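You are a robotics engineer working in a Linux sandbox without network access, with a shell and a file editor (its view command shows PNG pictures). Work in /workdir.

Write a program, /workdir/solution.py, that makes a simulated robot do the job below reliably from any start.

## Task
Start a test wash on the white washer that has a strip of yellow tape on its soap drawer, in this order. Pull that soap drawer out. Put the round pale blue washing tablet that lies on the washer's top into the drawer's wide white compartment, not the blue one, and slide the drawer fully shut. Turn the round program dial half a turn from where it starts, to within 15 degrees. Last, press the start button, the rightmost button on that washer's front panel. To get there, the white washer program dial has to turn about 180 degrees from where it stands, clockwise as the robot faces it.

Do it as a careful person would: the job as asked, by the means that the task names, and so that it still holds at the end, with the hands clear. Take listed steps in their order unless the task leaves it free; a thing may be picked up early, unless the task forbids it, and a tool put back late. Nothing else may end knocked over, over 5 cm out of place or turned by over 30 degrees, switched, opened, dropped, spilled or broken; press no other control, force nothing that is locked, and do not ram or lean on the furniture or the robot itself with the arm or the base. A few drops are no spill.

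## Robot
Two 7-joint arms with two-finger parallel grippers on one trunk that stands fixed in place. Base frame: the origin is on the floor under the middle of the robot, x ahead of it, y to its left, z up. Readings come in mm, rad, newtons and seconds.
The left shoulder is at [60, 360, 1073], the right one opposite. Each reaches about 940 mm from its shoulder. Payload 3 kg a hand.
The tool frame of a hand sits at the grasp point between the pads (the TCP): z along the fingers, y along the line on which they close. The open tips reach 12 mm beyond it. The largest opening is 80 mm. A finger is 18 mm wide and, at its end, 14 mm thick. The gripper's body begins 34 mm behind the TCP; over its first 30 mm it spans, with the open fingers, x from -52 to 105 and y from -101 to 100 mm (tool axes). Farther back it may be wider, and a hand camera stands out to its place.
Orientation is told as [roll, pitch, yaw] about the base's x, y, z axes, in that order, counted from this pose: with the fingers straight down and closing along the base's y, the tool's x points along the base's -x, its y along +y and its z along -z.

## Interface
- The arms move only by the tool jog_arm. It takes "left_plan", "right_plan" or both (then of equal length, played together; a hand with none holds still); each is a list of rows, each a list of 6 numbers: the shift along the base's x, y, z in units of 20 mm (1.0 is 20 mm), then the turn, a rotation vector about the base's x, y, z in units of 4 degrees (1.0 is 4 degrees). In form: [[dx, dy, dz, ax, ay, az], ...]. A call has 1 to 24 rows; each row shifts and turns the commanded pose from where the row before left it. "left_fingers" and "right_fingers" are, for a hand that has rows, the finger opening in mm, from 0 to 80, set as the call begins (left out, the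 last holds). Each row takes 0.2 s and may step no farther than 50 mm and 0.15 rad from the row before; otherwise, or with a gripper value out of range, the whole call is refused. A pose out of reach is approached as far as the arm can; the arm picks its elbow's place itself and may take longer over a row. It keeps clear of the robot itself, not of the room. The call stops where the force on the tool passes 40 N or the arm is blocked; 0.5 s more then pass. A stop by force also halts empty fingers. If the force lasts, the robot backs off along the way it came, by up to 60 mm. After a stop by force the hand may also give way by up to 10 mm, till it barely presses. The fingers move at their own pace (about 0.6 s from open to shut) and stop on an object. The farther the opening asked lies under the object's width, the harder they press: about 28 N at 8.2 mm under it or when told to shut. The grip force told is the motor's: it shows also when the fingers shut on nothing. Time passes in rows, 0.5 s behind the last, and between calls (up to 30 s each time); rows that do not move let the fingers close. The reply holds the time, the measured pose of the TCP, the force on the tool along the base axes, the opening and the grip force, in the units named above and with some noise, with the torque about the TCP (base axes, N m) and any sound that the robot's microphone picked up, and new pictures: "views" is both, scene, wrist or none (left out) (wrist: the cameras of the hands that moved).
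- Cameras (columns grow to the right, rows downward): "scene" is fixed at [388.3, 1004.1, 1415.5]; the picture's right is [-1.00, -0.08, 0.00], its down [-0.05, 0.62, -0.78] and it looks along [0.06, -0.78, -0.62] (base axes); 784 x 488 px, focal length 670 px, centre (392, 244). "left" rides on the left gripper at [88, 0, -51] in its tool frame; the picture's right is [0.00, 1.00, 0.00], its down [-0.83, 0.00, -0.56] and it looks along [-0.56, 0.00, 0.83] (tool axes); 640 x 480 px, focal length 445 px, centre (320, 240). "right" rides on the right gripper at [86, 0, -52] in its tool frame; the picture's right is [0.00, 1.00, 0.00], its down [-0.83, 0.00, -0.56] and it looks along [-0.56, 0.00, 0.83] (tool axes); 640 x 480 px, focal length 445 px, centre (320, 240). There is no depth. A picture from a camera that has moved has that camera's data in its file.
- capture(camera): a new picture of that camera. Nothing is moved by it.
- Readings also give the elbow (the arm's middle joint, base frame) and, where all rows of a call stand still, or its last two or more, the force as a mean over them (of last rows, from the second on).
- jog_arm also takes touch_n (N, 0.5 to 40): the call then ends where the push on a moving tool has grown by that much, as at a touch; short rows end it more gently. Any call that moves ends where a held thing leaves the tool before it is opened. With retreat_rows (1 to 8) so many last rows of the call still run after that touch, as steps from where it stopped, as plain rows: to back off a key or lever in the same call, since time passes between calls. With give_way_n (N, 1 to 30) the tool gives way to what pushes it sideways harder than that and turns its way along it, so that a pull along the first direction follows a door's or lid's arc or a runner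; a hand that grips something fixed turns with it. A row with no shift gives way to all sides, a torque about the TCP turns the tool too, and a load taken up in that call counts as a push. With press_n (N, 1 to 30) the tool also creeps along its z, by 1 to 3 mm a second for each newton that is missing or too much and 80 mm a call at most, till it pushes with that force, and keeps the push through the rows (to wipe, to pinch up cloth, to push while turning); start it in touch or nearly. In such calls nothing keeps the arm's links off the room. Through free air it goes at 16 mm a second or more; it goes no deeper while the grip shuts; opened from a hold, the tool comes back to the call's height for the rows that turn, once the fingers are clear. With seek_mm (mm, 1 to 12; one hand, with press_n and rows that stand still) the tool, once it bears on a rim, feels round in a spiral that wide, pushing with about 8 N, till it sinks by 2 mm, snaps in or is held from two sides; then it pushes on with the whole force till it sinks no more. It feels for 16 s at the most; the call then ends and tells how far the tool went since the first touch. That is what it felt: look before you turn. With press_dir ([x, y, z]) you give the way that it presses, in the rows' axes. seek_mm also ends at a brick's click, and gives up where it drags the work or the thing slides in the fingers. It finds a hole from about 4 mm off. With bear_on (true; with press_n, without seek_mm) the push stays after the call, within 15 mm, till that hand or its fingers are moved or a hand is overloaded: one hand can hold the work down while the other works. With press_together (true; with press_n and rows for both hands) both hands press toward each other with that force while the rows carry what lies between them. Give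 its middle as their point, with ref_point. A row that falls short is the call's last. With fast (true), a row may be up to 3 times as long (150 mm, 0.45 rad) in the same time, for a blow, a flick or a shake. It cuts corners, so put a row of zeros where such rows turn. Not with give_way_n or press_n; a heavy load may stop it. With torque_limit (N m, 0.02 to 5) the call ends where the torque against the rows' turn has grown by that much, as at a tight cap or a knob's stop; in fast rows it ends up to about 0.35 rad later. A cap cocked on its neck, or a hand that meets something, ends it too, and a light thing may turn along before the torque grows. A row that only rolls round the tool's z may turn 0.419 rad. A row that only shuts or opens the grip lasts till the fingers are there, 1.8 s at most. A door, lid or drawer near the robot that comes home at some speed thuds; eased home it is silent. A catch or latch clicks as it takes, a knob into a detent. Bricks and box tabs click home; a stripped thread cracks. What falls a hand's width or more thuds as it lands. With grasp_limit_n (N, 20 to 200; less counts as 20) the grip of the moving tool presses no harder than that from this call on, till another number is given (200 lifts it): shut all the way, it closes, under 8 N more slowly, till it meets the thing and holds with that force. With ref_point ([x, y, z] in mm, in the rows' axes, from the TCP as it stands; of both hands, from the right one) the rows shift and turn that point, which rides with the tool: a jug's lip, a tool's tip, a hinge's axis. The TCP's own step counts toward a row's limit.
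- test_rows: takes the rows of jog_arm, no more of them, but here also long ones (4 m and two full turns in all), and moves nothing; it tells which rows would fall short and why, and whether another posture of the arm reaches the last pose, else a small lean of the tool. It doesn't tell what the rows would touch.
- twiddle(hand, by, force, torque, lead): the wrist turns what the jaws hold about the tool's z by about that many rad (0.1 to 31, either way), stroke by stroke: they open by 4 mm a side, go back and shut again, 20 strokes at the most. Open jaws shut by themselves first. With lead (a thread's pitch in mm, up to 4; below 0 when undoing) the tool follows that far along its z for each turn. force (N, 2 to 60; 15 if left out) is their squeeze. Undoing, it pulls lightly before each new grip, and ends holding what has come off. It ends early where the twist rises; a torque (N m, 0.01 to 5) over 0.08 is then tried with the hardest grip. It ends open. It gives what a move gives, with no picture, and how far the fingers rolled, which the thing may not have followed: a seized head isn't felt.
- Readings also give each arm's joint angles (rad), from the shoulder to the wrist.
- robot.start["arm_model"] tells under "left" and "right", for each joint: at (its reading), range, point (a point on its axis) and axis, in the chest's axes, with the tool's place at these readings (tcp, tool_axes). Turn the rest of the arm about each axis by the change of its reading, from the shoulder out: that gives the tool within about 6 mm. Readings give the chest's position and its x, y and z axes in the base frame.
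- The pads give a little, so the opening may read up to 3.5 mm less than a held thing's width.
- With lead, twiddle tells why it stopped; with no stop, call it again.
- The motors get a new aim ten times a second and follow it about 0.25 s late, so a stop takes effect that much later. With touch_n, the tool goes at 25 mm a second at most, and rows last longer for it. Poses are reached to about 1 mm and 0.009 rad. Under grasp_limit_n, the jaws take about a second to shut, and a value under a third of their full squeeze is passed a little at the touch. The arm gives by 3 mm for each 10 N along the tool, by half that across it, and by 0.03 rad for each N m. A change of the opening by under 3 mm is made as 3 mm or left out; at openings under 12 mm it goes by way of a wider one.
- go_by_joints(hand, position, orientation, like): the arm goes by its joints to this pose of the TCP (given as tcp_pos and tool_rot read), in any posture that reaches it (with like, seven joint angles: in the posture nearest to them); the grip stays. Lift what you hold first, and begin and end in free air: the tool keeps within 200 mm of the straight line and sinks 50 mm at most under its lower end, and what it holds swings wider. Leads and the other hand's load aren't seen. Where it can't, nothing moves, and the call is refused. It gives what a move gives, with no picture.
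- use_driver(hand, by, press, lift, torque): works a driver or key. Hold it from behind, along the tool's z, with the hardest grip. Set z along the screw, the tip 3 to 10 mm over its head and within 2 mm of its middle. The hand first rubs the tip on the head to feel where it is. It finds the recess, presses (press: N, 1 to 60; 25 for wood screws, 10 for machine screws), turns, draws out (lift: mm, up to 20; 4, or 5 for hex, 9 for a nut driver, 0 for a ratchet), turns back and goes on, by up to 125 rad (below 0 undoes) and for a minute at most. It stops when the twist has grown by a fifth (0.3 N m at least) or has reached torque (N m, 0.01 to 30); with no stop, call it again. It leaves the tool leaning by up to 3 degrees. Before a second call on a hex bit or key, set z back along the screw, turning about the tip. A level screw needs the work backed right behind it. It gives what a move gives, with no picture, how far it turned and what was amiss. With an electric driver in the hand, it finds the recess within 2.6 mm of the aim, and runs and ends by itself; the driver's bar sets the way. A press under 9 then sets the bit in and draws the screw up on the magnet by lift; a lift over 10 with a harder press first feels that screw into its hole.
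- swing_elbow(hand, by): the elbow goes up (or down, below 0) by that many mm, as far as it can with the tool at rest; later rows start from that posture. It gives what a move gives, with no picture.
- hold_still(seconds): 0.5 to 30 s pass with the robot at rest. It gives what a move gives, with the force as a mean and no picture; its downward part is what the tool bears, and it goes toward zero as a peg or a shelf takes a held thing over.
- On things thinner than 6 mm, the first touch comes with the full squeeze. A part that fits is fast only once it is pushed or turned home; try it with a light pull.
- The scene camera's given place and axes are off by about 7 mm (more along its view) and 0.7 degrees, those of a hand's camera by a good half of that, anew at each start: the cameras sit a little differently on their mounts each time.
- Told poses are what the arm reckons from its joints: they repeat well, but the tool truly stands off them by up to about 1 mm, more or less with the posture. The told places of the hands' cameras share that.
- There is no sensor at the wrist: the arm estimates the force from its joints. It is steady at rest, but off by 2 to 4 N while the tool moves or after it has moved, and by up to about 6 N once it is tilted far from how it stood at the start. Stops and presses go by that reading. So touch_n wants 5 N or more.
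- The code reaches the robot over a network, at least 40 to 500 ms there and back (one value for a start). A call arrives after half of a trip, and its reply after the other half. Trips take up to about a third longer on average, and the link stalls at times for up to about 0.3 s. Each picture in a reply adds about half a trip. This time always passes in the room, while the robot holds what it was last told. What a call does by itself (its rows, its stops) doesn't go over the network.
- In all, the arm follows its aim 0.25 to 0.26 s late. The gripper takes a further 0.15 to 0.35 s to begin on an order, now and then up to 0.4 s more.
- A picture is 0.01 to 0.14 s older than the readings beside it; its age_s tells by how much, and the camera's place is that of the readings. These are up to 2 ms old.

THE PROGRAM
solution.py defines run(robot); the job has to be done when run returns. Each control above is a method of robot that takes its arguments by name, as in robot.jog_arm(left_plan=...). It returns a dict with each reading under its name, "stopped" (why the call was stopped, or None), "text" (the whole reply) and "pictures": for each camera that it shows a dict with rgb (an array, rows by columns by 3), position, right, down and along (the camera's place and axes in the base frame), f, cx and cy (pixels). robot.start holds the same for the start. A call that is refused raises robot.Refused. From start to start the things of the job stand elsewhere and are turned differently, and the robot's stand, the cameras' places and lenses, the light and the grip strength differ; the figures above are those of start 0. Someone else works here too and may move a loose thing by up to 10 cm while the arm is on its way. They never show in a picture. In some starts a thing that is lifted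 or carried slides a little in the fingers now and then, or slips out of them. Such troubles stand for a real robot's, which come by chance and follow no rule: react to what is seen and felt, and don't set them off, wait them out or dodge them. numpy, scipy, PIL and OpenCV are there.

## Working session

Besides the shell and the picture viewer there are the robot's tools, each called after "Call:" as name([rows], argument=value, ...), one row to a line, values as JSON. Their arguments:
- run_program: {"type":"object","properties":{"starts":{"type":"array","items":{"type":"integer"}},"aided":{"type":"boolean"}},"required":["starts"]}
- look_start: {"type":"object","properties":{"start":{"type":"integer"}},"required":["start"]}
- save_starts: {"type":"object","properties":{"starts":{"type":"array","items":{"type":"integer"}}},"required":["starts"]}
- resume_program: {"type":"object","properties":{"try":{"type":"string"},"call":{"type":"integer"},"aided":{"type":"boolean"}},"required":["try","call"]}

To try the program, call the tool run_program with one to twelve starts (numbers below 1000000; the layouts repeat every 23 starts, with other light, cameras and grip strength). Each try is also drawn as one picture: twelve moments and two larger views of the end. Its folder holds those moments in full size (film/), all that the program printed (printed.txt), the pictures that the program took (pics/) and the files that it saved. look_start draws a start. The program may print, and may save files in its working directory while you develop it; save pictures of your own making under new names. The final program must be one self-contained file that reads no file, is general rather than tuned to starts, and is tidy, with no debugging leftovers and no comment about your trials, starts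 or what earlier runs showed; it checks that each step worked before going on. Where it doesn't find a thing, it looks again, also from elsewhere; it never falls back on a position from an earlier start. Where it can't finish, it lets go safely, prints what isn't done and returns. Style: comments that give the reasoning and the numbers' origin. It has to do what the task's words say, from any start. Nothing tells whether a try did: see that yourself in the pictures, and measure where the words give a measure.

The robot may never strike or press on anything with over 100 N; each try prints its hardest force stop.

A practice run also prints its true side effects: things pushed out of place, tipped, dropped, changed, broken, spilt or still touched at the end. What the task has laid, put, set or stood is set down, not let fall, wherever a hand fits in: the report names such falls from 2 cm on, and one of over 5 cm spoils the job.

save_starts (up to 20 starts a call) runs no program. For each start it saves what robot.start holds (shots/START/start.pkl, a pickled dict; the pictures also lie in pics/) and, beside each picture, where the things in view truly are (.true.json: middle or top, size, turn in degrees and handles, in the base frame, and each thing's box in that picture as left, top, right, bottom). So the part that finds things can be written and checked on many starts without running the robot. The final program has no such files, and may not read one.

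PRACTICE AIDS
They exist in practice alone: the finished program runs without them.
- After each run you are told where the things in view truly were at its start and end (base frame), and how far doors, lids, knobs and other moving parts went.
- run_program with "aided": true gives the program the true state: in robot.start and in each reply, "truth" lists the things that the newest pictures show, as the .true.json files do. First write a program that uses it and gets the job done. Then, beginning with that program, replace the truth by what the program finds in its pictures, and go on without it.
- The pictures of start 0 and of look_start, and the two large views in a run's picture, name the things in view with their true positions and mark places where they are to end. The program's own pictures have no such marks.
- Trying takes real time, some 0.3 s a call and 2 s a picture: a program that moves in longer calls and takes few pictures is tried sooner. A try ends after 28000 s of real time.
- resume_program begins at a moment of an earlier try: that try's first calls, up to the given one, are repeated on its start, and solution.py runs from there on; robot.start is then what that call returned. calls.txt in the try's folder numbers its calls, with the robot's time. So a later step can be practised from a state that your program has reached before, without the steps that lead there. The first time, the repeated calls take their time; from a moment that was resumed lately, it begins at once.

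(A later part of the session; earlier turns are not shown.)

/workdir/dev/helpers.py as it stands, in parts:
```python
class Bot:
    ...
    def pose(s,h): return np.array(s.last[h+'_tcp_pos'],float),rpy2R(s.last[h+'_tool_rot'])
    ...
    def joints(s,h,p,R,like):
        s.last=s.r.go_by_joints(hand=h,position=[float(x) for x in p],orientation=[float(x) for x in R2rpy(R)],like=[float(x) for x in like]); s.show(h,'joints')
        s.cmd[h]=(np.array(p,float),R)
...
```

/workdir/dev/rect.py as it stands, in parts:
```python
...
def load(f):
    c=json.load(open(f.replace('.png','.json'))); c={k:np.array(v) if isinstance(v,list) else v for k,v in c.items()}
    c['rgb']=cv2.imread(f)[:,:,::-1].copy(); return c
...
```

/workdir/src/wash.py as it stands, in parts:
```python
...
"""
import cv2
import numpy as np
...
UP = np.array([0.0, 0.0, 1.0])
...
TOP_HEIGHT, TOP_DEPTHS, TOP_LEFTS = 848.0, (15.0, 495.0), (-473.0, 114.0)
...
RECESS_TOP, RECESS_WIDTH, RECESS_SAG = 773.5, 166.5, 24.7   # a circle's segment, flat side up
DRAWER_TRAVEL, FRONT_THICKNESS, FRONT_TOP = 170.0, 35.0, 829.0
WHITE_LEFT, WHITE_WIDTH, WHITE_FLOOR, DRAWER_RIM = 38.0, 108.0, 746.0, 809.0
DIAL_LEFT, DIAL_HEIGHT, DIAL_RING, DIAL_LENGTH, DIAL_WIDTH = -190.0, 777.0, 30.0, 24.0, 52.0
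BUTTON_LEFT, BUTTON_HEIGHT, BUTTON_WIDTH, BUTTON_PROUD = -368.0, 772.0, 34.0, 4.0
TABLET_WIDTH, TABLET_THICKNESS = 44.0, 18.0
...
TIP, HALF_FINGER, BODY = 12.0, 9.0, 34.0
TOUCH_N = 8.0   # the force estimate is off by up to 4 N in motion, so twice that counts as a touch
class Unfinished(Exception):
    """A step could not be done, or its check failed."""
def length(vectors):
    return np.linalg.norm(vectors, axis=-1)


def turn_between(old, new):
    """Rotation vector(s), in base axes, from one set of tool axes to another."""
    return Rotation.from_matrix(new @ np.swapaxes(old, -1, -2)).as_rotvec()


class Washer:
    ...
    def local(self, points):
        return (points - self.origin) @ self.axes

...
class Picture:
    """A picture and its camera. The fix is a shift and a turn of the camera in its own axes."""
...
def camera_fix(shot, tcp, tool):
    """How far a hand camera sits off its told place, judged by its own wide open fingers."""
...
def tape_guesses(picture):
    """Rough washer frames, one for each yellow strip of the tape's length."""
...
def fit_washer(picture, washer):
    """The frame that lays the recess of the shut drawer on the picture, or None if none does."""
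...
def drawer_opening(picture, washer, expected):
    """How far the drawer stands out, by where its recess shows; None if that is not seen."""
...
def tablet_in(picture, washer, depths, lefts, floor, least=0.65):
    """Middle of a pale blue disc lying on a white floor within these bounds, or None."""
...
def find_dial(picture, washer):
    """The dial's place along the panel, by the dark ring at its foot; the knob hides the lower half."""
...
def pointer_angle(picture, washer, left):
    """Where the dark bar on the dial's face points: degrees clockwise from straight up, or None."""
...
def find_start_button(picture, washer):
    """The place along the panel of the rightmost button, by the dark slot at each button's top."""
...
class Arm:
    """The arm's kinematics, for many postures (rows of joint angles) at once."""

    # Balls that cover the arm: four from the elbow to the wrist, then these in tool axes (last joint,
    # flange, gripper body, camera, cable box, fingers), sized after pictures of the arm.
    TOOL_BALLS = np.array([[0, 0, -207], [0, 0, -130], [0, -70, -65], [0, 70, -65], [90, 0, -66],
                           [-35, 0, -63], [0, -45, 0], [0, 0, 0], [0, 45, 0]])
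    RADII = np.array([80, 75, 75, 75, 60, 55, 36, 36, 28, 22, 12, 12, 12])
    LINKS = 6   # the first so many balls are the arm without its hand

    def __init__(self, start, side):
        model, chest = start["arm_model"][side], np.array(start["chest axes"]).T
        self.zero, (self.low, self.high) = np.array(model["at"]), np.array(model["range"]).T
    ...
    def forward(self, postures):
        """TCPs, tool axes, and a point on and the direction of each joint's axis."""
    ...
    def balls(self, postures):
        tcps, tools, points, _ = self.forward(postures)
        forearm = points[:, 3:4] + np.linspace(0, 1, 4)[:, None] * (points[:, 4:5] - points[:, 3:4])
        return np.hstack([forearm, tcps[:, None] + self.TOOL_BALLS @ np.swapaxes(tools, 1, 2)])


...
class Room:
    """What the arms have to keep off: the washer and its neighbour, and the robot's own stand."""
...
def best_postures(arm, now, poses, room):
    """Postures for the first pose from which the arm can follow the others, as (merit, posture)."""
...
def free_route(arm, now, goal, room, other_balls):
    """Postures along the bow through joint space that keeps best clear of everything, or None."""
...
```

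```bash
cd /workdir; cat >> src/wash.py <<'EOF'


# ----------------------------------------------------------------------------------------- moving

FINGERS_DOWN = np.diag([-1.0, 1.0, -1.0])   # the tool axes from which roll, pitch and yaw count


def plan_row(shift, turn):
    """A row of jog_arm: a shift in units of 20 mm and a turn in units of 4 degrees."""
    return np.r_[np.asarray(shift) / 20, np.degrees(turn) / 4].tolist()


class Hand:
    """One arm with its gripper and camera."""

    def __init__(self, robot, side):
        self.robot, self.side = robot, side
        self.arm = Arm(robot.start, side)
        self.fixes = []
        self.read(robot.start)

    def read(self, reply):
        self.point = np.array(reply[f"{self.side}_tcp_pos"])
        self.tool = Rotation.from_euler("xyz", reply[f"{self.side}_tool_rot"]).as_matrix() @ FINGERS_DOWN
        self.posture = np.array(reply[f"{self.side}_joint angles"])
        self.gap = reply[f"{self.side}_finger_gap"]
        self.stopped = reply["stopped"]
        self.clicked = any("heard" in line and "click" in line for line in reply["text"].splitlines())

    def look(self, shot=None):
        """A picture from this hand's camera, with the camera's place put right."""
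        shot = shot or self.robot.capture(camera=self.side)["pictures"][self.side]
        fix = camera_fix(shot, self.point, self.tool) if self.gap > 79 else None
        if fix is not None:
            self.fixes.append(fix)
        return Picture(shot, np.median(self.fixes or [np.zeros(6)], axis=0))

    def jog(self, shift=(0, 0, 0), turn=(0, 0, 0), speed=120, fingers=None, wait=0.0, **options):
        """Shift (at speed mm/s) and turn the tool, then wait. False where the arm was stopped."""
        count = int(max(length(shift) / (0.2 * speed), length(turn) / 0.12)) + 1   # a row takes 0.2 s
        rows = [plan_row(np.divide(shift, count), np.divide(turn, count))] * count + [[0] * 6] * round(wait / 0.2)
        if fingers is not None:
            options[f"{self.side}_fingers"] = fingers
        for first in range(0, len(rows), 24):
            self.read(self.robot.jog_arm(**{f"{self.side}_plan": rows[first:first + 24]}, **options))
            if self.stopped:
                return False
        return True

    def move(self, point, tool=None, **options):
        """Go straight to a pose. False where the arm was stopped or fell short of it."""
        turn = turn_between(self.tool, self.tool if tool is None else tool)
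        return self.jog(point - self.point, turn, **options) and length(point - self.point) < 5

    def go(self, point, tool=None, exact=False, **options):
        """A move through free air, which has to succeed. An exact one takes up the last millimetre."""
        if not self.move(point, tool, **options):
            raise Unfinished(f"the {self.side} arm did not get through ({self.stopped or 'out of reach'})")
        if exact and length(point - self.point) > 0.5:
            self.move(point, tool)

    def feel(self, point, speed=10):
        """Creep toward a point; True where the tool touched something on the way."""
        return not self.jog(point - self.point, speed=speed, touch_n=TOUCH_N)

    def grip(self, opening):
        self.jog(fingers=opening, wait=1.0)   # up to 0.75 s to begin, 0.6 s to travel, 0.5 s of it after the rows

    def can_follow(self, poses):
        starts = [(self.point, self.tool)] + poses
        rows = [plan_row(point - old_point, turn_between(old_tool, tool))
                for (old_point, old_tool), (point, tool) in zip(starts, poses)]
        return "fall short" not in self.robot.test_rows(**{f"{self.side}_plan": rows})["text"]

    def travel(self, route):
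        """Go through these postures by the joints. False where the robot refuses one."""
        for posture, point, tool in zip(route, *self.arm.forward(route)[:2]):
            with warnings.catch_warnings():
                warnings.simplefilter("ignore")   # a level tool has many equal sets of angles
                angles = Rotation.from_matrix(tool @ FINGERS_DOWN).as_euler("xyz")
            try:
                self.read(self.robot.go_by_joints(hand=self.side, position=point.tolist(),
                                                  orientation=angles.tolist(), like=posture.tolist()))
            except self.robot.Refused:
                return False
            if self.stopped:
                raise Unfinished(f"the {self.side} arm was stopped on its way ({self.stopped})")
        return True


# ---------------------------------------------------------------------------------------- the job

class Job:
    def __init__(self, robot):
        self.robot = robot
        self.hands = [Hand(robot, "left"), Hand(robot, "right")]
        self.hand = None        # the one at work; the other one rests
        self.washer = None
        self.opening = 0.0      # of the drawer

    # Bringing a hand to its work

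    def other(self, hand):
        return self.hands[1 - self.hands.index(hand)]

    def room(self):
        return Room(self.washer, self.opening, [hand.arm for hand in self.hands])

    def take_posture(self, hand, posture):
        other = self.other(hand)
        route = free_route(hand.arm, hand.posture, posture, self.room(), other.arm.balls(other.posture[None])[0])
        return route is not None and hand.travel(route)

    def rest(self, hand):
        """Take a hand to the front of its own shoulder, well above the washer."""
        point = hand.arm.points[0] * (1, 1.25, 1) + (280, 0, 50)
        if length(hand.point - point) > 30:
            choices = best_postures(hand.arm, hand.posture, [(point, FINGERS_DOWN)], self.room())
            if not any(self.take_posture(hand, posture) for _, posture in choices):
                raise Unfinished(f"the {hand.side} arm found no way to its rest")

    def bring_hand(self, poses):
        """Take the hand that best follows all these poses to the first of them, and return it."""
        choices = [(merit + 0.3 * (hand is self.hand), hand, posture)   # a change of hands has to be worth it
                   for hand in self.hands
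                   for merit, posture in best_postures(hand.arm, hand.posture, poses, self.room())]
        for _, hand, posture in sorted(choices, key=lambda choice: -choice[0]):
            self.rest(self.other(hand))
            self.hand = hand
            if self.take_posture(hand, posture) and hand.can_follow(poses):
                hand.go(*poses[0])
                return hand
        raise Unfinished("neither arm reaches the place")

    # Finding the washer

    def views_of_the_room(self):
        yield from [hand.look(self.robot.start["pictures"][hand.side]) for hand in self.hands]
        # From high up, with the fingers tipped forward, a camera sees the fronts of machines.
        for hand in self.hands:
            home = hand.arm.points[0] + (300, 0, 60)
            for yaw in (0, 45, 0, -45):
                if hand.move(home, Rotation.from_euler("ZY", [yaw, -15], degrees=True).as_matrix() @ FINGERS_DOWN):
                    yield hand.look()

    def find_washer(self):
        for picture in self.views_of_the_room():
            for guess in tape_guesses(picture):
                self.washer = fit_washer(picture, guess)
                # A true recess lies right under the tape: within 20 mm and 0.15 rad of the guess.
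                if self.washer and (np.abs(self.washer.place - guess.place) < (20, 20, 0.15)).all():
                    return
        raise Unfinished("no drawer with yellow tape is in sight")

    # The drawer

    def open_drawer(self):
        self.draw_by_recess()
        self.draw_to_stop()

    def draw_by_recess(self):
        """The recess has no lip, so shut fingers press on its floor and draw the drawer by friction."""
        dip, pull = 5, 80   # a slight dip keeps the wrist off the robot's table; 80 leaves room for draw_to_stop
        height = RECESS_TOP - 11.5   # the 18 mm fingers have 3 mm of play above and below
        washer = self.washer
        hand = self.bring_hand([(washer.point(depth, 0, height + rise), washer.tool(dip))
                                for depth, rise in ((-75, 40), (-75, 0), (0, 0), (-pull - 30, 0))])
        hand.go(washer.point(-75, 0, height), fingers=80)
        for sideways in (0, 25, -25):
            hand.go(washer.point(-75, sideways, height))
            self.washer = fit_washer(hand.look(), washer) or washer
            if self.washer is not washer:
                break
        else:
            raise Unfinished("the drawer's recess is not seen from nearby")
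        washer = self.washer

        for lift in (0, -2, 2, 0):
            front = -self.opening
            hand.go(washer.point(front - 22, 0, height + lift), washer.tool(dip), exact=True, fingers=0, wait=0.6)
            # With the TCP 3 mm inside, the tips stand about halfway into the 27 mm deep recess.
            if not hand.feel(hand.point + 25 * washer.inward) and hand.feel(hand.point - 8 * UP, speed=3):
                hand.jog(-1.5 * UP)   # at 6.7 N/mm, 10 N more than the touch left; the drawer runs with 2 N
                hand.jog(-(pull - self.opening) * washer.inward, speed=40)
                hand.jog(3.5 * UP)
            hand.go(washer.point(washer.local(hand.point)[0] - 30, 0, washer.local(hand.point)[2]), speed=50)
            opening = drawer_opening(hand.look(), washer, pull)
            if opening is None:
                raise Unfinished("the drawer's front is not seen after the pull")
            self.opening = max(opening, 0.0)
            if self.opening > pull - 12:
                hand.go(hand.point + 110 * UP)
                return
        raise Unfinished("the fingers got no hold in the drawer's recess")

    def draw_to_stop(self):
        """Hook upright fingers behind the drawer's front and draw it out until its stop is felt."""
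        washer = self.washer
        gap_middle = (FRONT_THICKNESS - self.opening) / 2
        height = DRAWER_RIM + 6 + TIP   # the tips pass over the rim and catch 14 mm of the front
        at_stop = FRONT_THICKNESS + HALF_FINGER - DRAWER_TRAVEL
        hand = self.bring_hand([(washer.point(depth, WHITE_LEFT, height + rise), washer.upright())
                                for depth, rise in ((gap_middle, 100), (gap_middle, 0), (at_stop, 0), (at_stop, 100))])
        hand.go(washer.point(gap_middle, WHITE_LEFT, height + 45), fingers=0, wait=0.6)
        if hand.feel(washer.point(gap_middle, WHITE_LEFT, height), speed=25):
            raise Unfinished("the fingers do not get behind the drawer's front")
        felt = (hand.feel(washer.point(at_stop + 10, WHITE_LEFT, height), speed=25)
                or hand.feel(washer.point(at_stop - 10, WHITE_LEFT, height), speed=5))
        self.opening = DRAWER_TRAVEL + at_stop - washer.local(hand.point)[0]
        hand.go(washer.point(washer.local(hand.point)[0] + 8, WHITE_LEFT, height), speed=40)
        hand.go(hand.point + 100 * UP)
        if not felt or self.opening < DRAWER_TRAVEL - 8:
            raise Unfinished("the drawer did not come out to its stop")

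    def shut_drawer(self):
        washer = self.washer
        # Push beside the tape, on the flat of the front. The lean keeps the hand off the washer's top
        # edge, and puts the leading corner of the tips this far ahead of the TCP.
        left, height, lean = 80, 812, 12
        ahead = TIP * np.sin(np.radians(lean)) + HALF_FINGER * np.cos(np.radians(lean))
        outside = -self.opening - ahead - 25
        hand = self.bring_hand([(washer.point(depth, left, height + rise), washer.upright(lean))
                                for depth, rise in ((outside, 110), (outside, 0), (-ahead, 0), (-60, 110))])
        hand.go(washer.point(outside, left, height + 45), fingers=0, wait=0.6)
        if hand.feel(washer.point(outside, left, height), speed=25):
            raise Unfinished("the fingers do not get in front of the drawer")
        for _ in range(3):   # a touch short of home may be just the drawer's own drag, so push again
            if not hand.feel(washer.point(-ahead - 10, left, height), speed=25):
                hand.feel(washer.point(-ahead + 8, left, height), speed=4)
            self.opening = -ahead - washer.local(hand.point)[0]
            if hand.stopped and self.opening < 4:
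                break
        else:
            raise Unfinished(f"the drawer sticks {self.opening:.0f} mm short of shut")
        self.opening = 0.0
        hand.go(washer.point(-60, left, height), speed=60)
        hand.go(hand.point + 110 * UP)

    # The tablet

    LEAN = -6          # the hand leans toward the washer, so that its camera clears the drawer's front
    DROP_DEPTH = -75   # here the cable box clears the washer, and the tablet the compartment's front wall
    GRASP_HEIGHT = TOP_HEIGHT + TABLET_THICKNESS   # the pads hold the upper 12 mm, to reach deep with it

    def tablet_on_top(self, picture):
        seen = tablet_in(picture, self.washer, TOP_DEPTHS, TOP_LEFTS, TOP_HEIGHT)
        return None if seen is None else np.r_[seen[:2], self.GRASP_HEIGHT]

    def tablet_in_drawer(self):
        """Look into the white compartment from above. Walls may hide a part of the tablet there."""
        washer = self.washer
        for depth in (self.DROP_DEPTH, self.DROP_DEPTH + 50):
            self.hand.go(washer.point(depth, WHITE_LEFT, TOP_HEIGHT + 70), fingers=80, wait=0.6)
            if tablet_in(self.hand.look(), washer, (FRONT_THICKNESS - self.opening, 40),
                         (WHITE_LEFT - WHITE_WIDTH / 2, WHITE_LEFT + WHITE_WIDTH / 2), WHITE_FLOOR, 0.3) is not None:
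                return True
        return False

    def views_of_the_top(self):
        yield Picture(self.robot.capture(camera="scene")["pictures"]["scene"])
        yield self.hand.look()
        # From 230 mm up, a camera covers the top's first 400 mm, over a width of 300 mm or more.
        for left in (-180, 0, -360):
            try:
                hand = self.bring_hand([(self.washer.point(0, left, TOP_HEIGHT + 230), self.washer.upright(10))])
            except Unfinished:
                continue
            hand.grip(80)
            yield hand.look()

    def find_tablet(self):
        for picture in self.views_of_the_top():
            spot = self.tablet_on_top(picture)
            if spot is not None:
                return spot
        raise Unfinished("the tablet is not seen on the washer's top")

    def holds_tablet(self):
        return TABLET_WIDTH - 5 < self.hand.gap < TABLET_WIDTH + 2   # the pads give by up to 3.5 mm

    def pick_tablet(self):
        """Grasp the tablet. It may be moved meanwhile, so it is looked for anew on the way down."""
        washer, spot = self.washer, self.find_tablet()
        tool, drop = washer.upright(self.LEAN), washer.point(self.DROP_DEPTH, WHITE_LEFT, self.GRASP_HEIGHT)
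        hand = self.bring_hand([(point, tool) for point in (spot + 150 * UP, spot, drop, drop - 85 * UP)])
        hand.grip(80)
        rises = [150, 70, 28]   # at the last, the tips are still 16 mm above the tablet
        for _ in range(10):
            seen = self.tablet_on_top(hand.look())
            if seen is None:
                hand.go(hand.point + (self.GRASP_HEIGHT + 150 - hand.point[2]) * UP)
                return False
            centred, spot = length((seen - hand.point)[:2]) < (3 if len(rises) == 1 else 15), seen
            if centred and len(rises) == 1:
                break
            rises = rises[1:] if centred else rises
            if not hand.move(spot + rises[0] * UP, tool):
                return False
        else:
            return False
        if not hand.feel(spot, speed=25):
            hand.grip(0)
            if self.holds_tablet():
                return True
            hand.grip(80)
        hand.go(hand.point + 150 * UP)
        return False

    def carry_tablet(self):
        """Set the held tablet into the white compartment. False where it is lost on the way."""
        hand, washer = self.hand, self.washer
        # Go low over the top and then along the drawer's line: if the tablet slips, it falls little
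        # and stays on the top or in the right compartment.
        height = self.GRASP_HEIGHT + 15
        for point in (hand.point + 15 * UP, washer.point(60, WHITE_LEFT, height),
                      washer.point(self.DROP_DEPTH, WHITE_LEFT, height)):
            arrived = hand.move(point)
            if not self.holds_tablet():
                return False
            if not arrived:
                raise Unfinished("the arm does not get through with the tablet")
        # The gripper's body is wider than the drawer: it stops just over the rim, its lean included.
        lowest = DRAWER_RIM - BODY + 6
        for sideways in (0, 4, -4):   # the fingers have 5 mm to each wall
            hand.move(washer.point(self.DROP_DEPTH, WHITE_LEFT + sideways, DRAWER_RIM + 30))
            if self.holds_tablet():
                hand.feel(washer.point(self.DROP_DEPTH, WHITE_LEFT + sideways, lowest), speed=20)
            if not self.holds_tablet():
                return False
            if hand.point[2] < lowest + 4:
                hand.grip(TABLET_WIDTH + 7)   # just enough to free it; wider would meet the walls
                return True
        raise Unfinished("the hand does not get down into the white compartment")

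    def load_tablet(self):
        for _ in range(6):
            if not self.pick_tablet():
                continue
            if not self.carry_tablet():
                print("The tablet slipped out of the fingers.")
            self.hand.go(self.hand.point + (TOP_HEIGHT + 70 - self.hand.point[2]) * UP, speed=60)
            if self.tablet_in_drawer():
                return
        raise Unfinished("the tablet could not be picked up and carried")

    # The panel

    def turn_dial(self):
        washer = self.washer
        # The tips wait 12 mm before the knob, and hold it 6 mm off the panel.
        waiting, holding = -DIAL_LENGTH - TIP - 12, -TIP - 6
        hand = self.bring_hand([(washer.point(waiting - 10, DIAL_LEFT, DIAL_HEIGHT + 60), washer.tool(10))] +
                               [(washer.point(depth, DIAL_LEFT, DIAL_HEIGHT), washer.tool(0, roll)) for depth, roll in
                                ((waiting, 0), (waiting, -90), (holding, 0), (holding, 90), (waiting, 90))])
        hand.grip(80)
        for sideways in (0, 15, -15):
            hand.go(washer.point(waiting, DIAL_LEFT + sideways, DIAL_HEIGHT), washer.tool(0), speed=60)
            picture = hand.look()
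            left = find_dial(picture, washer)
            first = None if left is None else pointer_angle(picture, washer, left)
            if first is not None:
                break
        else:
            raise Unfinished("the dial and its pointer are not seen")

        before, missing = washer.point(waiting, left, DIAL_HEIGHT), 180.0
        for _ in range(4):
            # A roll about the inward axis is clockwise to the robot. The wrist starts half of it back.
            hand.go(before, washer.tool(0, -missing / 2), exact=True)
            if hand.feel(washer.point(holding, left, DIAL_HEIGHT), speed=20):
                hand.jog(-3 * washer.inward)
            hand.grip(0)
            if abs(hand.gap - DIAL_WIDTH) < 8:
                hand.jog(turn=np.radians(missing) * washer.inward, wait=0.2)
            hand.grip(80)
            hand.go(before, speed=60)
            hand.go(before, washer.tool(0))
            angle = pointer_angle(hand.look(), washer, left)
            if angle is None:
                raise Unfinished("the dial's pointer is not seen after the turn")
            missing = 180 - ((angle - first + 60) % 360 - 60)
            if abs(missing) < 10:   # 15 degrees are allowed; the picture is good to about 4
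                return
        raise Unfinished(f"the dial stands {abs(missing):.0f} degrees off half a turn")

    def press_start(self):
        washer = self.washer
        waiting, touching = -DIAL_LENGTH - TIP - 12, -BUTTON_PROUD - TIP
        hand = self.bring_hand([(washer.point(depth, BUTTON_LEFT, BUTTON_HEIGHT + rise), washer.tool(0))
                                for depth, rise in ((waiting - 10, 30), (waiting, 0), (touching, 0))])
        hand.grip(0)
        for sideways in (0, 20, -20):
            hand.go(washer.point(waiting, BUTTON_LEFT + sideways, BUTTON_HEIGHT), speed=60)
            left = find_start_button(hand.look(), washer)
            if left is not None:
                break
        else:
            raise Unfinished("the row of buttons is not seen")
        # The button clicks at about 5 N. It is pressed once more, and harder, only if it stayed silent.
        for force in (10, 16):
            hand.go(washer.point(touching - 10, left, BUTTON_HEIGHT), washer.tool(0), exact=True, speed=40)
            hand.jog(19 * washer.inward, speed=4, touch_n=force)
            clicked = hand.clicked
            hand.go(washer.point(waiting, left, BUTTON_HEIGHT), speed=60)
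            if clicked or hand.clicked:
                return
        raise Unfinished("the start button did not click")

    # The end

    def withdraw(self):
        """Leave nothing in the fingers and take the hand away from the washer."""
        hand = self.hand
        if hand is None:
            return
        upright = hand.tool[2, 2] < -0.7
        if upright and self.holds_tablet():
            hand.move(hand.point + (self.GRASP_HEIGHT + 15 - hand.point[2]) * UP, speed=40)
            hand.move(self.washer.point(80, WHITE_LEFT, self.GRASP_HEIGHT + 15), speed=60)
            hand.feel(hand.point - 15 * UP)
        if hand.gap > 10:
            hand.grip(80)
        if not upright:
            hand.move(hand.point - 20 * hand.tool[:, 2], speed=40)
        hand.move(hand.point + 80 * UP, speed=60)


def run(robot):
    job = Job(robot)
    steps = [("find the washer", job.find_washer), ("pull the drawer out", job.open_drawer),
             ("put the tablet in", job.load_tablet), ("shut the drawer", job.shut_drawer),
             ("turn the dial", job.turn_dial), ("press start", job.press_start)]
    for number, (name, step) in enumerate(steps):
        try:
            step()
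        except (Unfinished, robot.Refused) as trouble:
            print(f"Stopped: {trouble}. Not done: {', '.join(left for left, _ in steps[number:])}.")
            break
        print(f"Done: {name}.")
    try:
        job.withdraw()
    except robot.Refused as trouble:
        print(f"The hand could not be taken away: {trouble}.")
EOF
sed -i 's/^import cv2$/import warnings\n\nimport cv2/' src/wash.py
cat > dev/debug.py <<'EOF'


# ---- DEBUG LAYER
import time as _time
np.set_printoptions(precision=1,suppress=True,linewidth=200)
_job=[None]
def _loc(p):
    w=_job[0].washer if _job[0] else None
    return w.local(p) if w else p
_read=Hand.read
def read(self,reply):
    _read(self,reply); s=self.side
    extra=[x[:160] for x in reply['text'].split('\n') if not x.startswith(('left_','right_','clock','chest','left joints allow','right joints allow')) and x.strip()]
    import inspect
    fn=[f.function for f in inspect.stack(0)[1:6] if f.function not in('jog','read','<genexpr>','run')][:3]
    print(f"{reply['clock']:6.1f} {s[0]} {'<'.join(fn):38s}",_loc(self.point),'F',np.array(reply[s+'_wrist_force']),'g',self.gap,'q',np.array2string(self.posture,precision=2),*extra)
Hand.read=read
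def _wrap(name,fmt=lambda r:r):
    f=globals()[name]
    def g(*a,**k):
        r=f(*a,**k); print('       >',name,None if r is None else fmt(r)); return r
    globals()[name]=g
_wrap('fit_washer',lambda w:np.array2string(w.place*[1,1,57.3],precision=2)); _wrap('camera_fix',lambda f:f*[1,1,1,57,57,57])
for _n in ('drawer_opening','tablet_in','find_dial','pointer_angle','find_start_button'): _wrap(_n)
_wrap('best_postures',lambda c:[(round(float(m),2),np.array2string(q,precision=2)) for m,q in c])
_wrap('free_route',lambda r:(len(r),np.array2string(r[-1],precision=2)))
_cf=Hand.can_follow
def can_follow(self,poses):
    r=_cf(self,poses)
    if not r:
        starts = [(self.point, self.tool)] + poses
        rows = [plan_row(point - old_point, turn_between(old_tool, tool)) for (old_point, old_tool), (point, tool) in zip(starts, poses)]
        print('       > CANNOT',self.robot.test_rows(**{f"{self.side}_plan": rows})["text"][:400])
    return r
Hand.can_follow=can_follow
_init=Job.__init__
def init(self,robot):
    _job[0]=None; _init(self,robot); _job[0]=self
Job.__init__=init
EOF
cat > dev/tq.py <<'EOF'
import sys,pickle,json,time; sys.path.insert(0,'/workdir/src')
from wash import *
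np.set_printoptions(precision=2,suppress=True,linewidth=200)
class R: pass
for s in (0,5):
    r=R(); r.start=pickle.load(open(f'/workdir/shots/{s}/start.pkl','rb')); j=Job(r); j.find_washer(); w=j.washer; print(w.place)
    spot=j.tablet_on_top(Picture(r.start['pictures']['scene'])); tool=w.upright(-6); drop=w.point(-75,38,866)
    tasks={'recess':(0,[(w.point(d,0,762+z),w.tool(5)) for d,z in ((-75,40),(-75,0),(0,0),(-110,0))]),
     'hook':(80,[(w.point(d,38,827+z),w.upright()) for d,z in ((-22,100),(-22,0),(-126,0),(-126,100))]),
     'tablet':(170,[(p,tool) for p in (spot+150*UP,spot,drop,drop-85*UP)]),
     'shut':(170,[(w.point(d,80,812+z),w.upright(12)) for d,z in ((-206,110),(-206,0),(-11,0),(-60,110))]),
     'dial':(0,[(w.point(-58,-190,837),w.tool(10))]+[(w.point(d,-190,777),w.tool(0,ro)) for d,ro in ((-48,0),(-48,-90),(-18,0),(-18,90),(-48,90))]),
     'button':(0,[(w.point(d,-368,772+z),w.tool(0)) for d,z in ((-58,30),(-48,0),(-16,0))])}
    for name,(op,poses) in tasks.items():
        j.opening=op; t0=time.time(); best=None
        for h in j.hands:
            for m,q in best_postures(h.arm,h.posture,poses,j.room()):
                print(name,h.side,round(m,2),q,'elbow',h.arm.balls(q[None])[0,0].round())
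                if best is None or m>best[0]: best=(m,h,q)
        if best:
            m,h,q=best; o=j.other(h); o.posture=best_postures(o.arm,o.posture,[(o.arm.points[0]*(1,1.25,1)+(280,0,50),FINGERS_DOWN)],j.room())[0][1]
            rt=free_route(h.arm,h.posture,q,j.room(),o.arm.balls(o.posture[None])[0]); 
            print('   route',None if rt is None else w.local(h.arm.forward(rt)[0]).round().tolist(),round(time.time()-t0,1),'s'); h.posture=q
EOF
python3 dev/tq.py
```

```text
[523.25 523.45  -0.01]
recess left 0.71 [-0.67  0.55 -0.06  2.75  2.41  1.62 -0.08] elbow [ 241.  510. 1299.]
recess left 0.69 [-1.28  0.62  0.41  2.72  2.25  1.39 -0.27] elbow [ 162.  586. 1286.]
recess left 0.67 [ 1.68 -0.68 -2.6   2.7   2.21  1.3  -0.33] elbow [ 131.  608. 1274.]
   route [[-238.0, -177.0, 915.0], [-214.0, -215.0, 872.0], [-129.0, -152.0, 829.0], [-75.0, -0.0, 802.0]] 0.4 s
hook left 1.07 [-0.34  0.04 -0.09  2.44  0.01  0.66 -0.44] elbow [ 147.  399. 1385.]
hook left 1.06 [-1.05  0.05  0.62  2.44 -0.05  0.67 -0.4 ] elbow [ 143.  408. 1385.]
hook left 1.06 [ 0.27  0.05 -0.7   2.43  0.06  0.67 -0.48] elbow [ 152.  389. 1385.]
   route None 0.4 s
tablet left 0.9 [-0.14  0.28  0.09  1.83 -0.03  1.14 -0.04] elbow [ 224.  375. 1355.]
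tablet left 0.89 [ 0.41  0.31 -0.5   1.83  0.15  1.15 -0.16] elbow [ 227.  331. 1352.]
tablet left 0.88 [-0.72  0.36  0.75  1.82 -0.26  1.17  0.12] elbow [ 223.  429. 1347.]
   route [[140.0, -131.0, 1016.0]] 0.4 s
shut left 0.9 [ 0.23 -0.81 -1.29  2.86 -1.03  0.71 -0.14] elbow [-130.  485. 1307.]
shut left 0.9 [-1.55 -0.49  0.89  2.88  0.95  0.65 -1.49] elbow [ 122.  255. 1376.]
shut left 0.88 [ 1.37  0.67 -2.02  2.85  1.14  0.82 -1.61] elbow [ 166.  210. 1343.]
   route [[-68.0, 138.0, 1075.0], [-206.0, 80.0, 922.0]] 0.4 s
dial left 0.8 [ 1.31  0.58 -0.85  2.91 -2.74  1.36  0.46] elbow [ 177.  166. 1308.]
dial left 0.72 [ 1.65 -0.94 -2.19  2.9   2.69  1.31 -0.83] elbow [ 150.  637. 1221.]
dial left 0.69 [-1.65  1.14  0.94  2.88  2.6   1.19 -1.02] elbow [ 103.  672. 1160.]
dial right 0.87 [ 1.2   1.16  0.08  1.15 -1.72  1.26 -0.86] elbow [ 171.  -57. 1125.]
dial right 0.75 [ 1.51  1.21 -0.45  1.16 -1.27  1.01 -0.87] elbow [ 114.  -41. 1115.]
dial right 0.7 [ 0.88  1.26  0.62  1.18 -2.16  1.51 -0.93] elbow [ 227.  -81. 1106.]
   route [[-27.0, -930.0, 1234.0], [93.0, -692.0, 1261.0], [87.0, -384.0, 1113.0], [-58.0, -190.0, 837.0]] 0.5 s
button left 1.25 [ 1.03  0.64 -0.16  2.63 -2.26  1.57  0.15] elbow [ 203.  150. 1278.]
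button left 1.23 [ 1.59  0.8  -0.6   2.59 -2.09  1.27  0.33] elbow [ 101.   85. 1244.]
button left 1.16 [-1.39 -0.9   2.43  2.58 -2.03  1.14  0.38] elbow [  63.   69. 1221.]
button right 1.28 [ 1.24  0.9  -0.05  1.85 -1.89  1.4  -0.36] elbow [ 162.  -80. 1206.]
button right 1.26 [ 0.75  0.98  0.48  1.88 -2.21  1.71 -0.5 ] elbow [ 257. -127. 1189.]
button right 1.25 [ 1.71  1.03 -0.58  1.83 -1.58  1.05 -0.32] elbow [  64.  -51. 1177.]
   route [[-86.0, -194.0, 890.0], [-58.0, -368.0, 802.0]] 0.4 s
[665.85   4.44  -0.8 ]
recess left 1.08 [-0.21  0.83  0.55  2.15  2.53  1.07 -0.19] elbow [ 344.  377. 1233.]
recess left 1.0 [-0.71  1.3   1.01  2.07  2.37  0.7  -0.64] elbow [ 345.  515. 1114.]
recess left 0.81 [ 2.42 -1.32 -2.13  2.07  2.37  0.69 -0.65] elbow [ 344.  517. 1110.]
recess right 1.02 [ 1.03  1.18 -0.11  1.24 -1.29  1.57 -0.73] elbow [ 236.  -88. 1118.]
recess right 1.01 [ 0.69  1.23  0.41  1.24 -1.72  1.83 -0.71] elbow [ 289. -129. 1108.]
recess right 1.01 [ 1.37  1.3  -0.64  1.28 -0.81  1.31 -0.84] elbow [ 173.  -54. 1093.]
   route [[-172.0, 85.0, 952.0], [-176.0, 74.0, 858.0], [-137.0, 59.0, 809.0], [-75.0, -0.0, 802.0]] 0.4 s
hook left 1.02 [ 0.56  0.59 -0.11  1.6   0.07  0.95 -0.37] elbow [ 272.  238. 1290.]
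hook left 1.01 [ 0.98  0.7  -0.63  1.58  0.46  1.02 -0.59] elbow [ 242.  177. 1273.]
hook left 1.0 [ 0.07  0.65  0.49  1.59 -0.35  0.99 -0.13] elbow [ 306.  304. 1280.]
hook right 1.0 [ 0.66  0.75 -0.11  1.33  0.09  1.07  1.34] elbow [ 283. -198. 1248.]
hook right 0.98 [ 0.24  0.81  0.48  1.32 -0.39  1.11  1.57] elbow [ 322. -255. 1238.]
hook right 0.98 [ 1.05  0.88 -0.7   1.3   0.57  1.16  1.11] elbow [ 246. -139. 1225.]
   route None 0.5 s
tablet right 0.84 [ 0.46  0.38 -0.27  1.69  0.21  1.14  0.91] elbow [ 242. -295. 1336.]
tablet right 0.83 [-0.09  0.39  0.35  1.7  -0.05  1.13  1.06] elbow [ 254. -348. 1336.]
tablet right 0.82 [ 0.94  0.53 -0.87  1.68  0.51  1.22  0.72] elbow [ 232. -231. 1319.]
   route [[135.0, -450.0, 1182.0], [159.0, -289.0, 1155.0], [164.0, -132.0, 1016.0]] 0.4 s
shut left 0.93 [ 0.55  0.15 -0.26  2.37  0.32  0.46 -0.78] elbow [ 179.  313. 1373.]
shut left 0.93 [-0.01  0.15  0.28  2.37  0.15  0.45 -0.66] elbow [ 186.  338. 1374.]
shut left 0.92 [ 1.09  0.21 -0.8   2.35  0.53  0.51 -0.93] elbow [ 169.  278. 1370.]
shut right 0.89 [ 0.99  0.91 -0.19  1.07 -0.07  1.19  1.7 ] elbow [ 238. -118. 1202.]
shut right 0.88 [ 1.28  1.04 -0.72  1.06  0.42  1.23  1.5 ] elbow [ 200.  -85. 1181.]
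shut right 0.83 [ 1.46  1.31 -1.27  1.02  0.99  1.41  1.33] elbow [ 173.  -59. 1130.]
   route [[-349.0, 70.0, 1099.0], [-206.0, 80.0, 922.0]] 0.4 s
dial right 1.32 [ 1.06  0.64 -0.11  2.13 -1.29  1.42 -0.39] elbow [ 191. -143. 1279.]
dial right 1.3 [ 0.5   0.7   0.48  2.12 -1.52  1.73 -0.35] elbow [ 271. -202. 1266.]
dial right 1.3 [ 1.57  0.76 -0.64  2.15 -1.04  1.14 -0.49] elbow [ 109.  -94. 1256.]
   route [[64.0, -410.0, 1141.0], [-22.0, -257.0, 1070.0], [-58.0, -190.0, 837.0]] 0.5 s
button left 0.76 [ 1.39  0.78 -0.17  2.13 -2.66  1.3  -0.  ] elbow [ 125.   88. 1241.]
button left 0.73 [ 1.9   0.96 -0.65  2.09 -2.46  1.09  0.28] elbow [  10.   63. 1199.]
button left 0.69 [-1.32 -0.92  2.57  2.1  -2.49  1.13  0.23] elbow [  30.   65. 1211.]
button right 0.88 [ 1.14  0.65 -0.05  2.5  -1.24  1.54 -0.  ] elbow [ 170. -128. 1275.]
button right 0.85 [ 1.7   0.75 -0.52  2.53 -1.04  1.24 -0.12] elbow [  67.  -89. 1255.]
button right 0.84 [ 0.52  0.75  0.49  2.48 -1.43  1.89  0.07] elbow [ 273. -192. 1256.]
   route [[-58.0, -368.0, 802.0]] 0.3 s
```

```bash
cd /workdir; cat src/wash.py dev/debug.py > solution.py
```

```text
(no output)
```

Call:
run_program(starts=[0], aided=true)

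```text
start 0: the program ran to its end; ended at 202 s after 106 calls; force stops 0; side effects: none; picture: runs/016_start0/film.png
truly, at the start (base frame, mm): white washer soap drawer middle [574.0, 531.0, 770.0], slid to 0.0 (shut 0.0, open 170.0); washing tablet middle [687.0, 395.0, 857.0], turned -90.0 degrees; white washer program dial middle [508.0, 331.0, 777.0], turned to 0.0 degrees (shut 0.0, open 324.0); white washer start button middle [517.0, 153.0, 772.0], slid to -0.0 (shut 0.0, open 2.0); masking tape strip middle [518.0, 522.0, 792.0], turned -90.0 degrees; white washer no spin button middle [517.0, 186.0, 772.0], slid to -0.0 (shut 0.0, open 2.0); white washer rinse plus button middle [517.0, 209.0, 772.0], slid to -0.0 (shut 0.0, open 2.0)
truly, at the end (base frame, mm): white washer soap drawer middle [574.0, 531.0, 770.0], slid to -0.0 (shut 0.0, open 170.0); white washer program dial middle [508.0, 331.0, 777.0], turned to 180.2 degrees (shut 0.0, open 324.0); white washer start button middle [517.0, 153.0, 772.0], slid to -0.0 (shut 0.0, open 2.0); white washer no spin button middle [517.0, 186.0, 772.0], slid to -0.0 (shut 0.0, open 2.0); white washer rinse plus button middle [517.0, 209.0, 772.0], slid to -0.0 (shut 0.0, open 2.0); masking tape strip middle [518.0, 522.0, 792.0], turned -90.0 degrees; white washer door middle [526.0, 337.0, 468.0], turned to 0.0 degrees (shut 0.0, open 135.0)
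truly, parts that move: white washer soap drawer slides from 0 (shut) to 170 (open) mm: 0 at the start, 0 to 170 on the way, -0 at the end; white washer program dial turns from 0 (shut) to 324 (open) degrees: 0 at the start, 0 to 180.3 on the way, 180.2 at the end; white washer start button slides from 0 (shut) to 2 (open) mm: -0 at the start, -0 to 1.5 on the way, -0 at the end; white washer no spin button slides from 0 (shut) to 2 (open) mm: -0 at the start, -0 to -0 on the way, -0 at the end; white washer rinse plus button slides from 0 (shut) to 2 (open) mm: -0 at the start, -0 to -0 on the way, -0 at the end; white washer door turns from 0 (shut) to 135 (open) degrees: 0 at the start, 0 to 0 on the way, 0 at the end; white washer softener bay slides from 0 (shut) to 12 (open) mm: -0 at the start, -0 to -0 on the way, -0 at the end
7 0.3 0.7] g 79.9 q [-1.52  0.99  1.6   2.86  0.66  1.31 -0.26]
 171.6 l travel<take_posture<bring_hand         [-341.2 -349.3  941.5] F [-0.2 -1.6  1.4] g 79.9 q [-1.49  0.89  1.89  2.9  -0.18  1.25  0.  ]
 173.5 l travel<take_posture<bring_hand         [-278.9 -327.5  894. ] F [-2.8 -0.3  0.7] g 79.9 q [-1.33  0.79  2.    2.92 -0.86  1.23  0.18]
       > free_route (4, '[ 1.34  0.7  -0.4   2.6  -2.14  1.42  0.24]')
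 176.1 l travel<take_posture<bring_hand         [-242.1 -320.4  814.7] F [-2.3  0.6 -0.2] g 79.9 q [-0.62  0.62  1.35  2.72 -1.07  1.29  0.1 ]
 178.2 l travel<take_posture<bring_hand         [-176.7 -297.9  764.8] F [-1.3  1.4 -0.2] g 79.9 q [ 0.04  0.6   0.74  2.59 -1.38  1.39  0.11]
 180.3 l travel<take_posture<bring_hand         [-102.1 -309.7  764.9] F [-2.3  3.  -1.7] g 79.9 q [ 0.7   0.61  0.16  2.56 -1.73  1.42  0.15]
 182.4 l travel<take_posture<bring_hand         [ -58.1 -367.9  802.2] F [ 0.8  4.2 -1.2] g 79.9 q [ 1.32  0.69 -0.38  2.61 -2.15  1.43  0.23]
 183.7 l move<go<bring_hand                     [ -58.  -367.7  802.2] F [ 0.8  4.1 -1.2] g 79.9 q [ 1.32  0.69 -0.38  2.61 -2.15  1.43  0.23]
 186.7 l grip<press_start<<module>              [ -57.9 -368.2  802.2] F [ 0.2  4.3 -1. ] g 0.0 q [ 1.32  0.69 -0.38  2.61 -2.15  1.43  0.23]
 188.2 l move<go<press_start                    [ -48.1 -368.2  771.3] F [-1.3  3.7 -0.2] g 0.0 q [ 1.29  0.81 -0.35  2.52 -2.14  1.44  0.26]
       > find_start_button -365.75
 190.1 l move<go<press_start                    [ -25.4 -364.8  771.6] F [-1.   2.8  0.9] g 0.0 q [ 1.26  0.82 -0.39  2.49 -2.19  1.41  0.26]
 191.1 l move<go<press_start                    [ -26.6 -366.1  773.2] F [-0.5  2.7  0.4] g 0.0 q [ 1.26  0.81 -0.38  2.49 -2.19  1.41  0.26]
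 196.5 l press_start<<module><_run_code         [ -13.4 -366.5  772.7] F [-3.1  3.2 -1.2] g 0.0 q [ 1.24  0.82 -0.4   2.47 -2.22  1.4   0.25] heard: click stopped in row 23 (left hand): the force on the tool changed by as much as was asked; the commanded pose now lies on the row's line, as far along as the tool go
 198.1 l move<go<press_start                    [ -47.5 -365.5  772.3] F [-0.1  3.1 -0.2] g 0.0 q [ 1.28  0.81 -0.35  2.53 -2.15  1.45  0.27]
Done: press start.
 199.6 l move<withdraw<<module>                 [ -67.3 -365.9  771.2] F [ 1.2  4.2 -0.3] g 0.0 q [ 1.3   0.8  -0.32  2.56 -2.1   1.47  0.27]
 201.8 l move<withdraw<<module>                 [ -68.1 -365.5  850.9] F [-0.3  2.7 -1.1] g 0.0 q [ 1.34  0.49 -0.41  2.72 -2.19  1.44  0.13]
```

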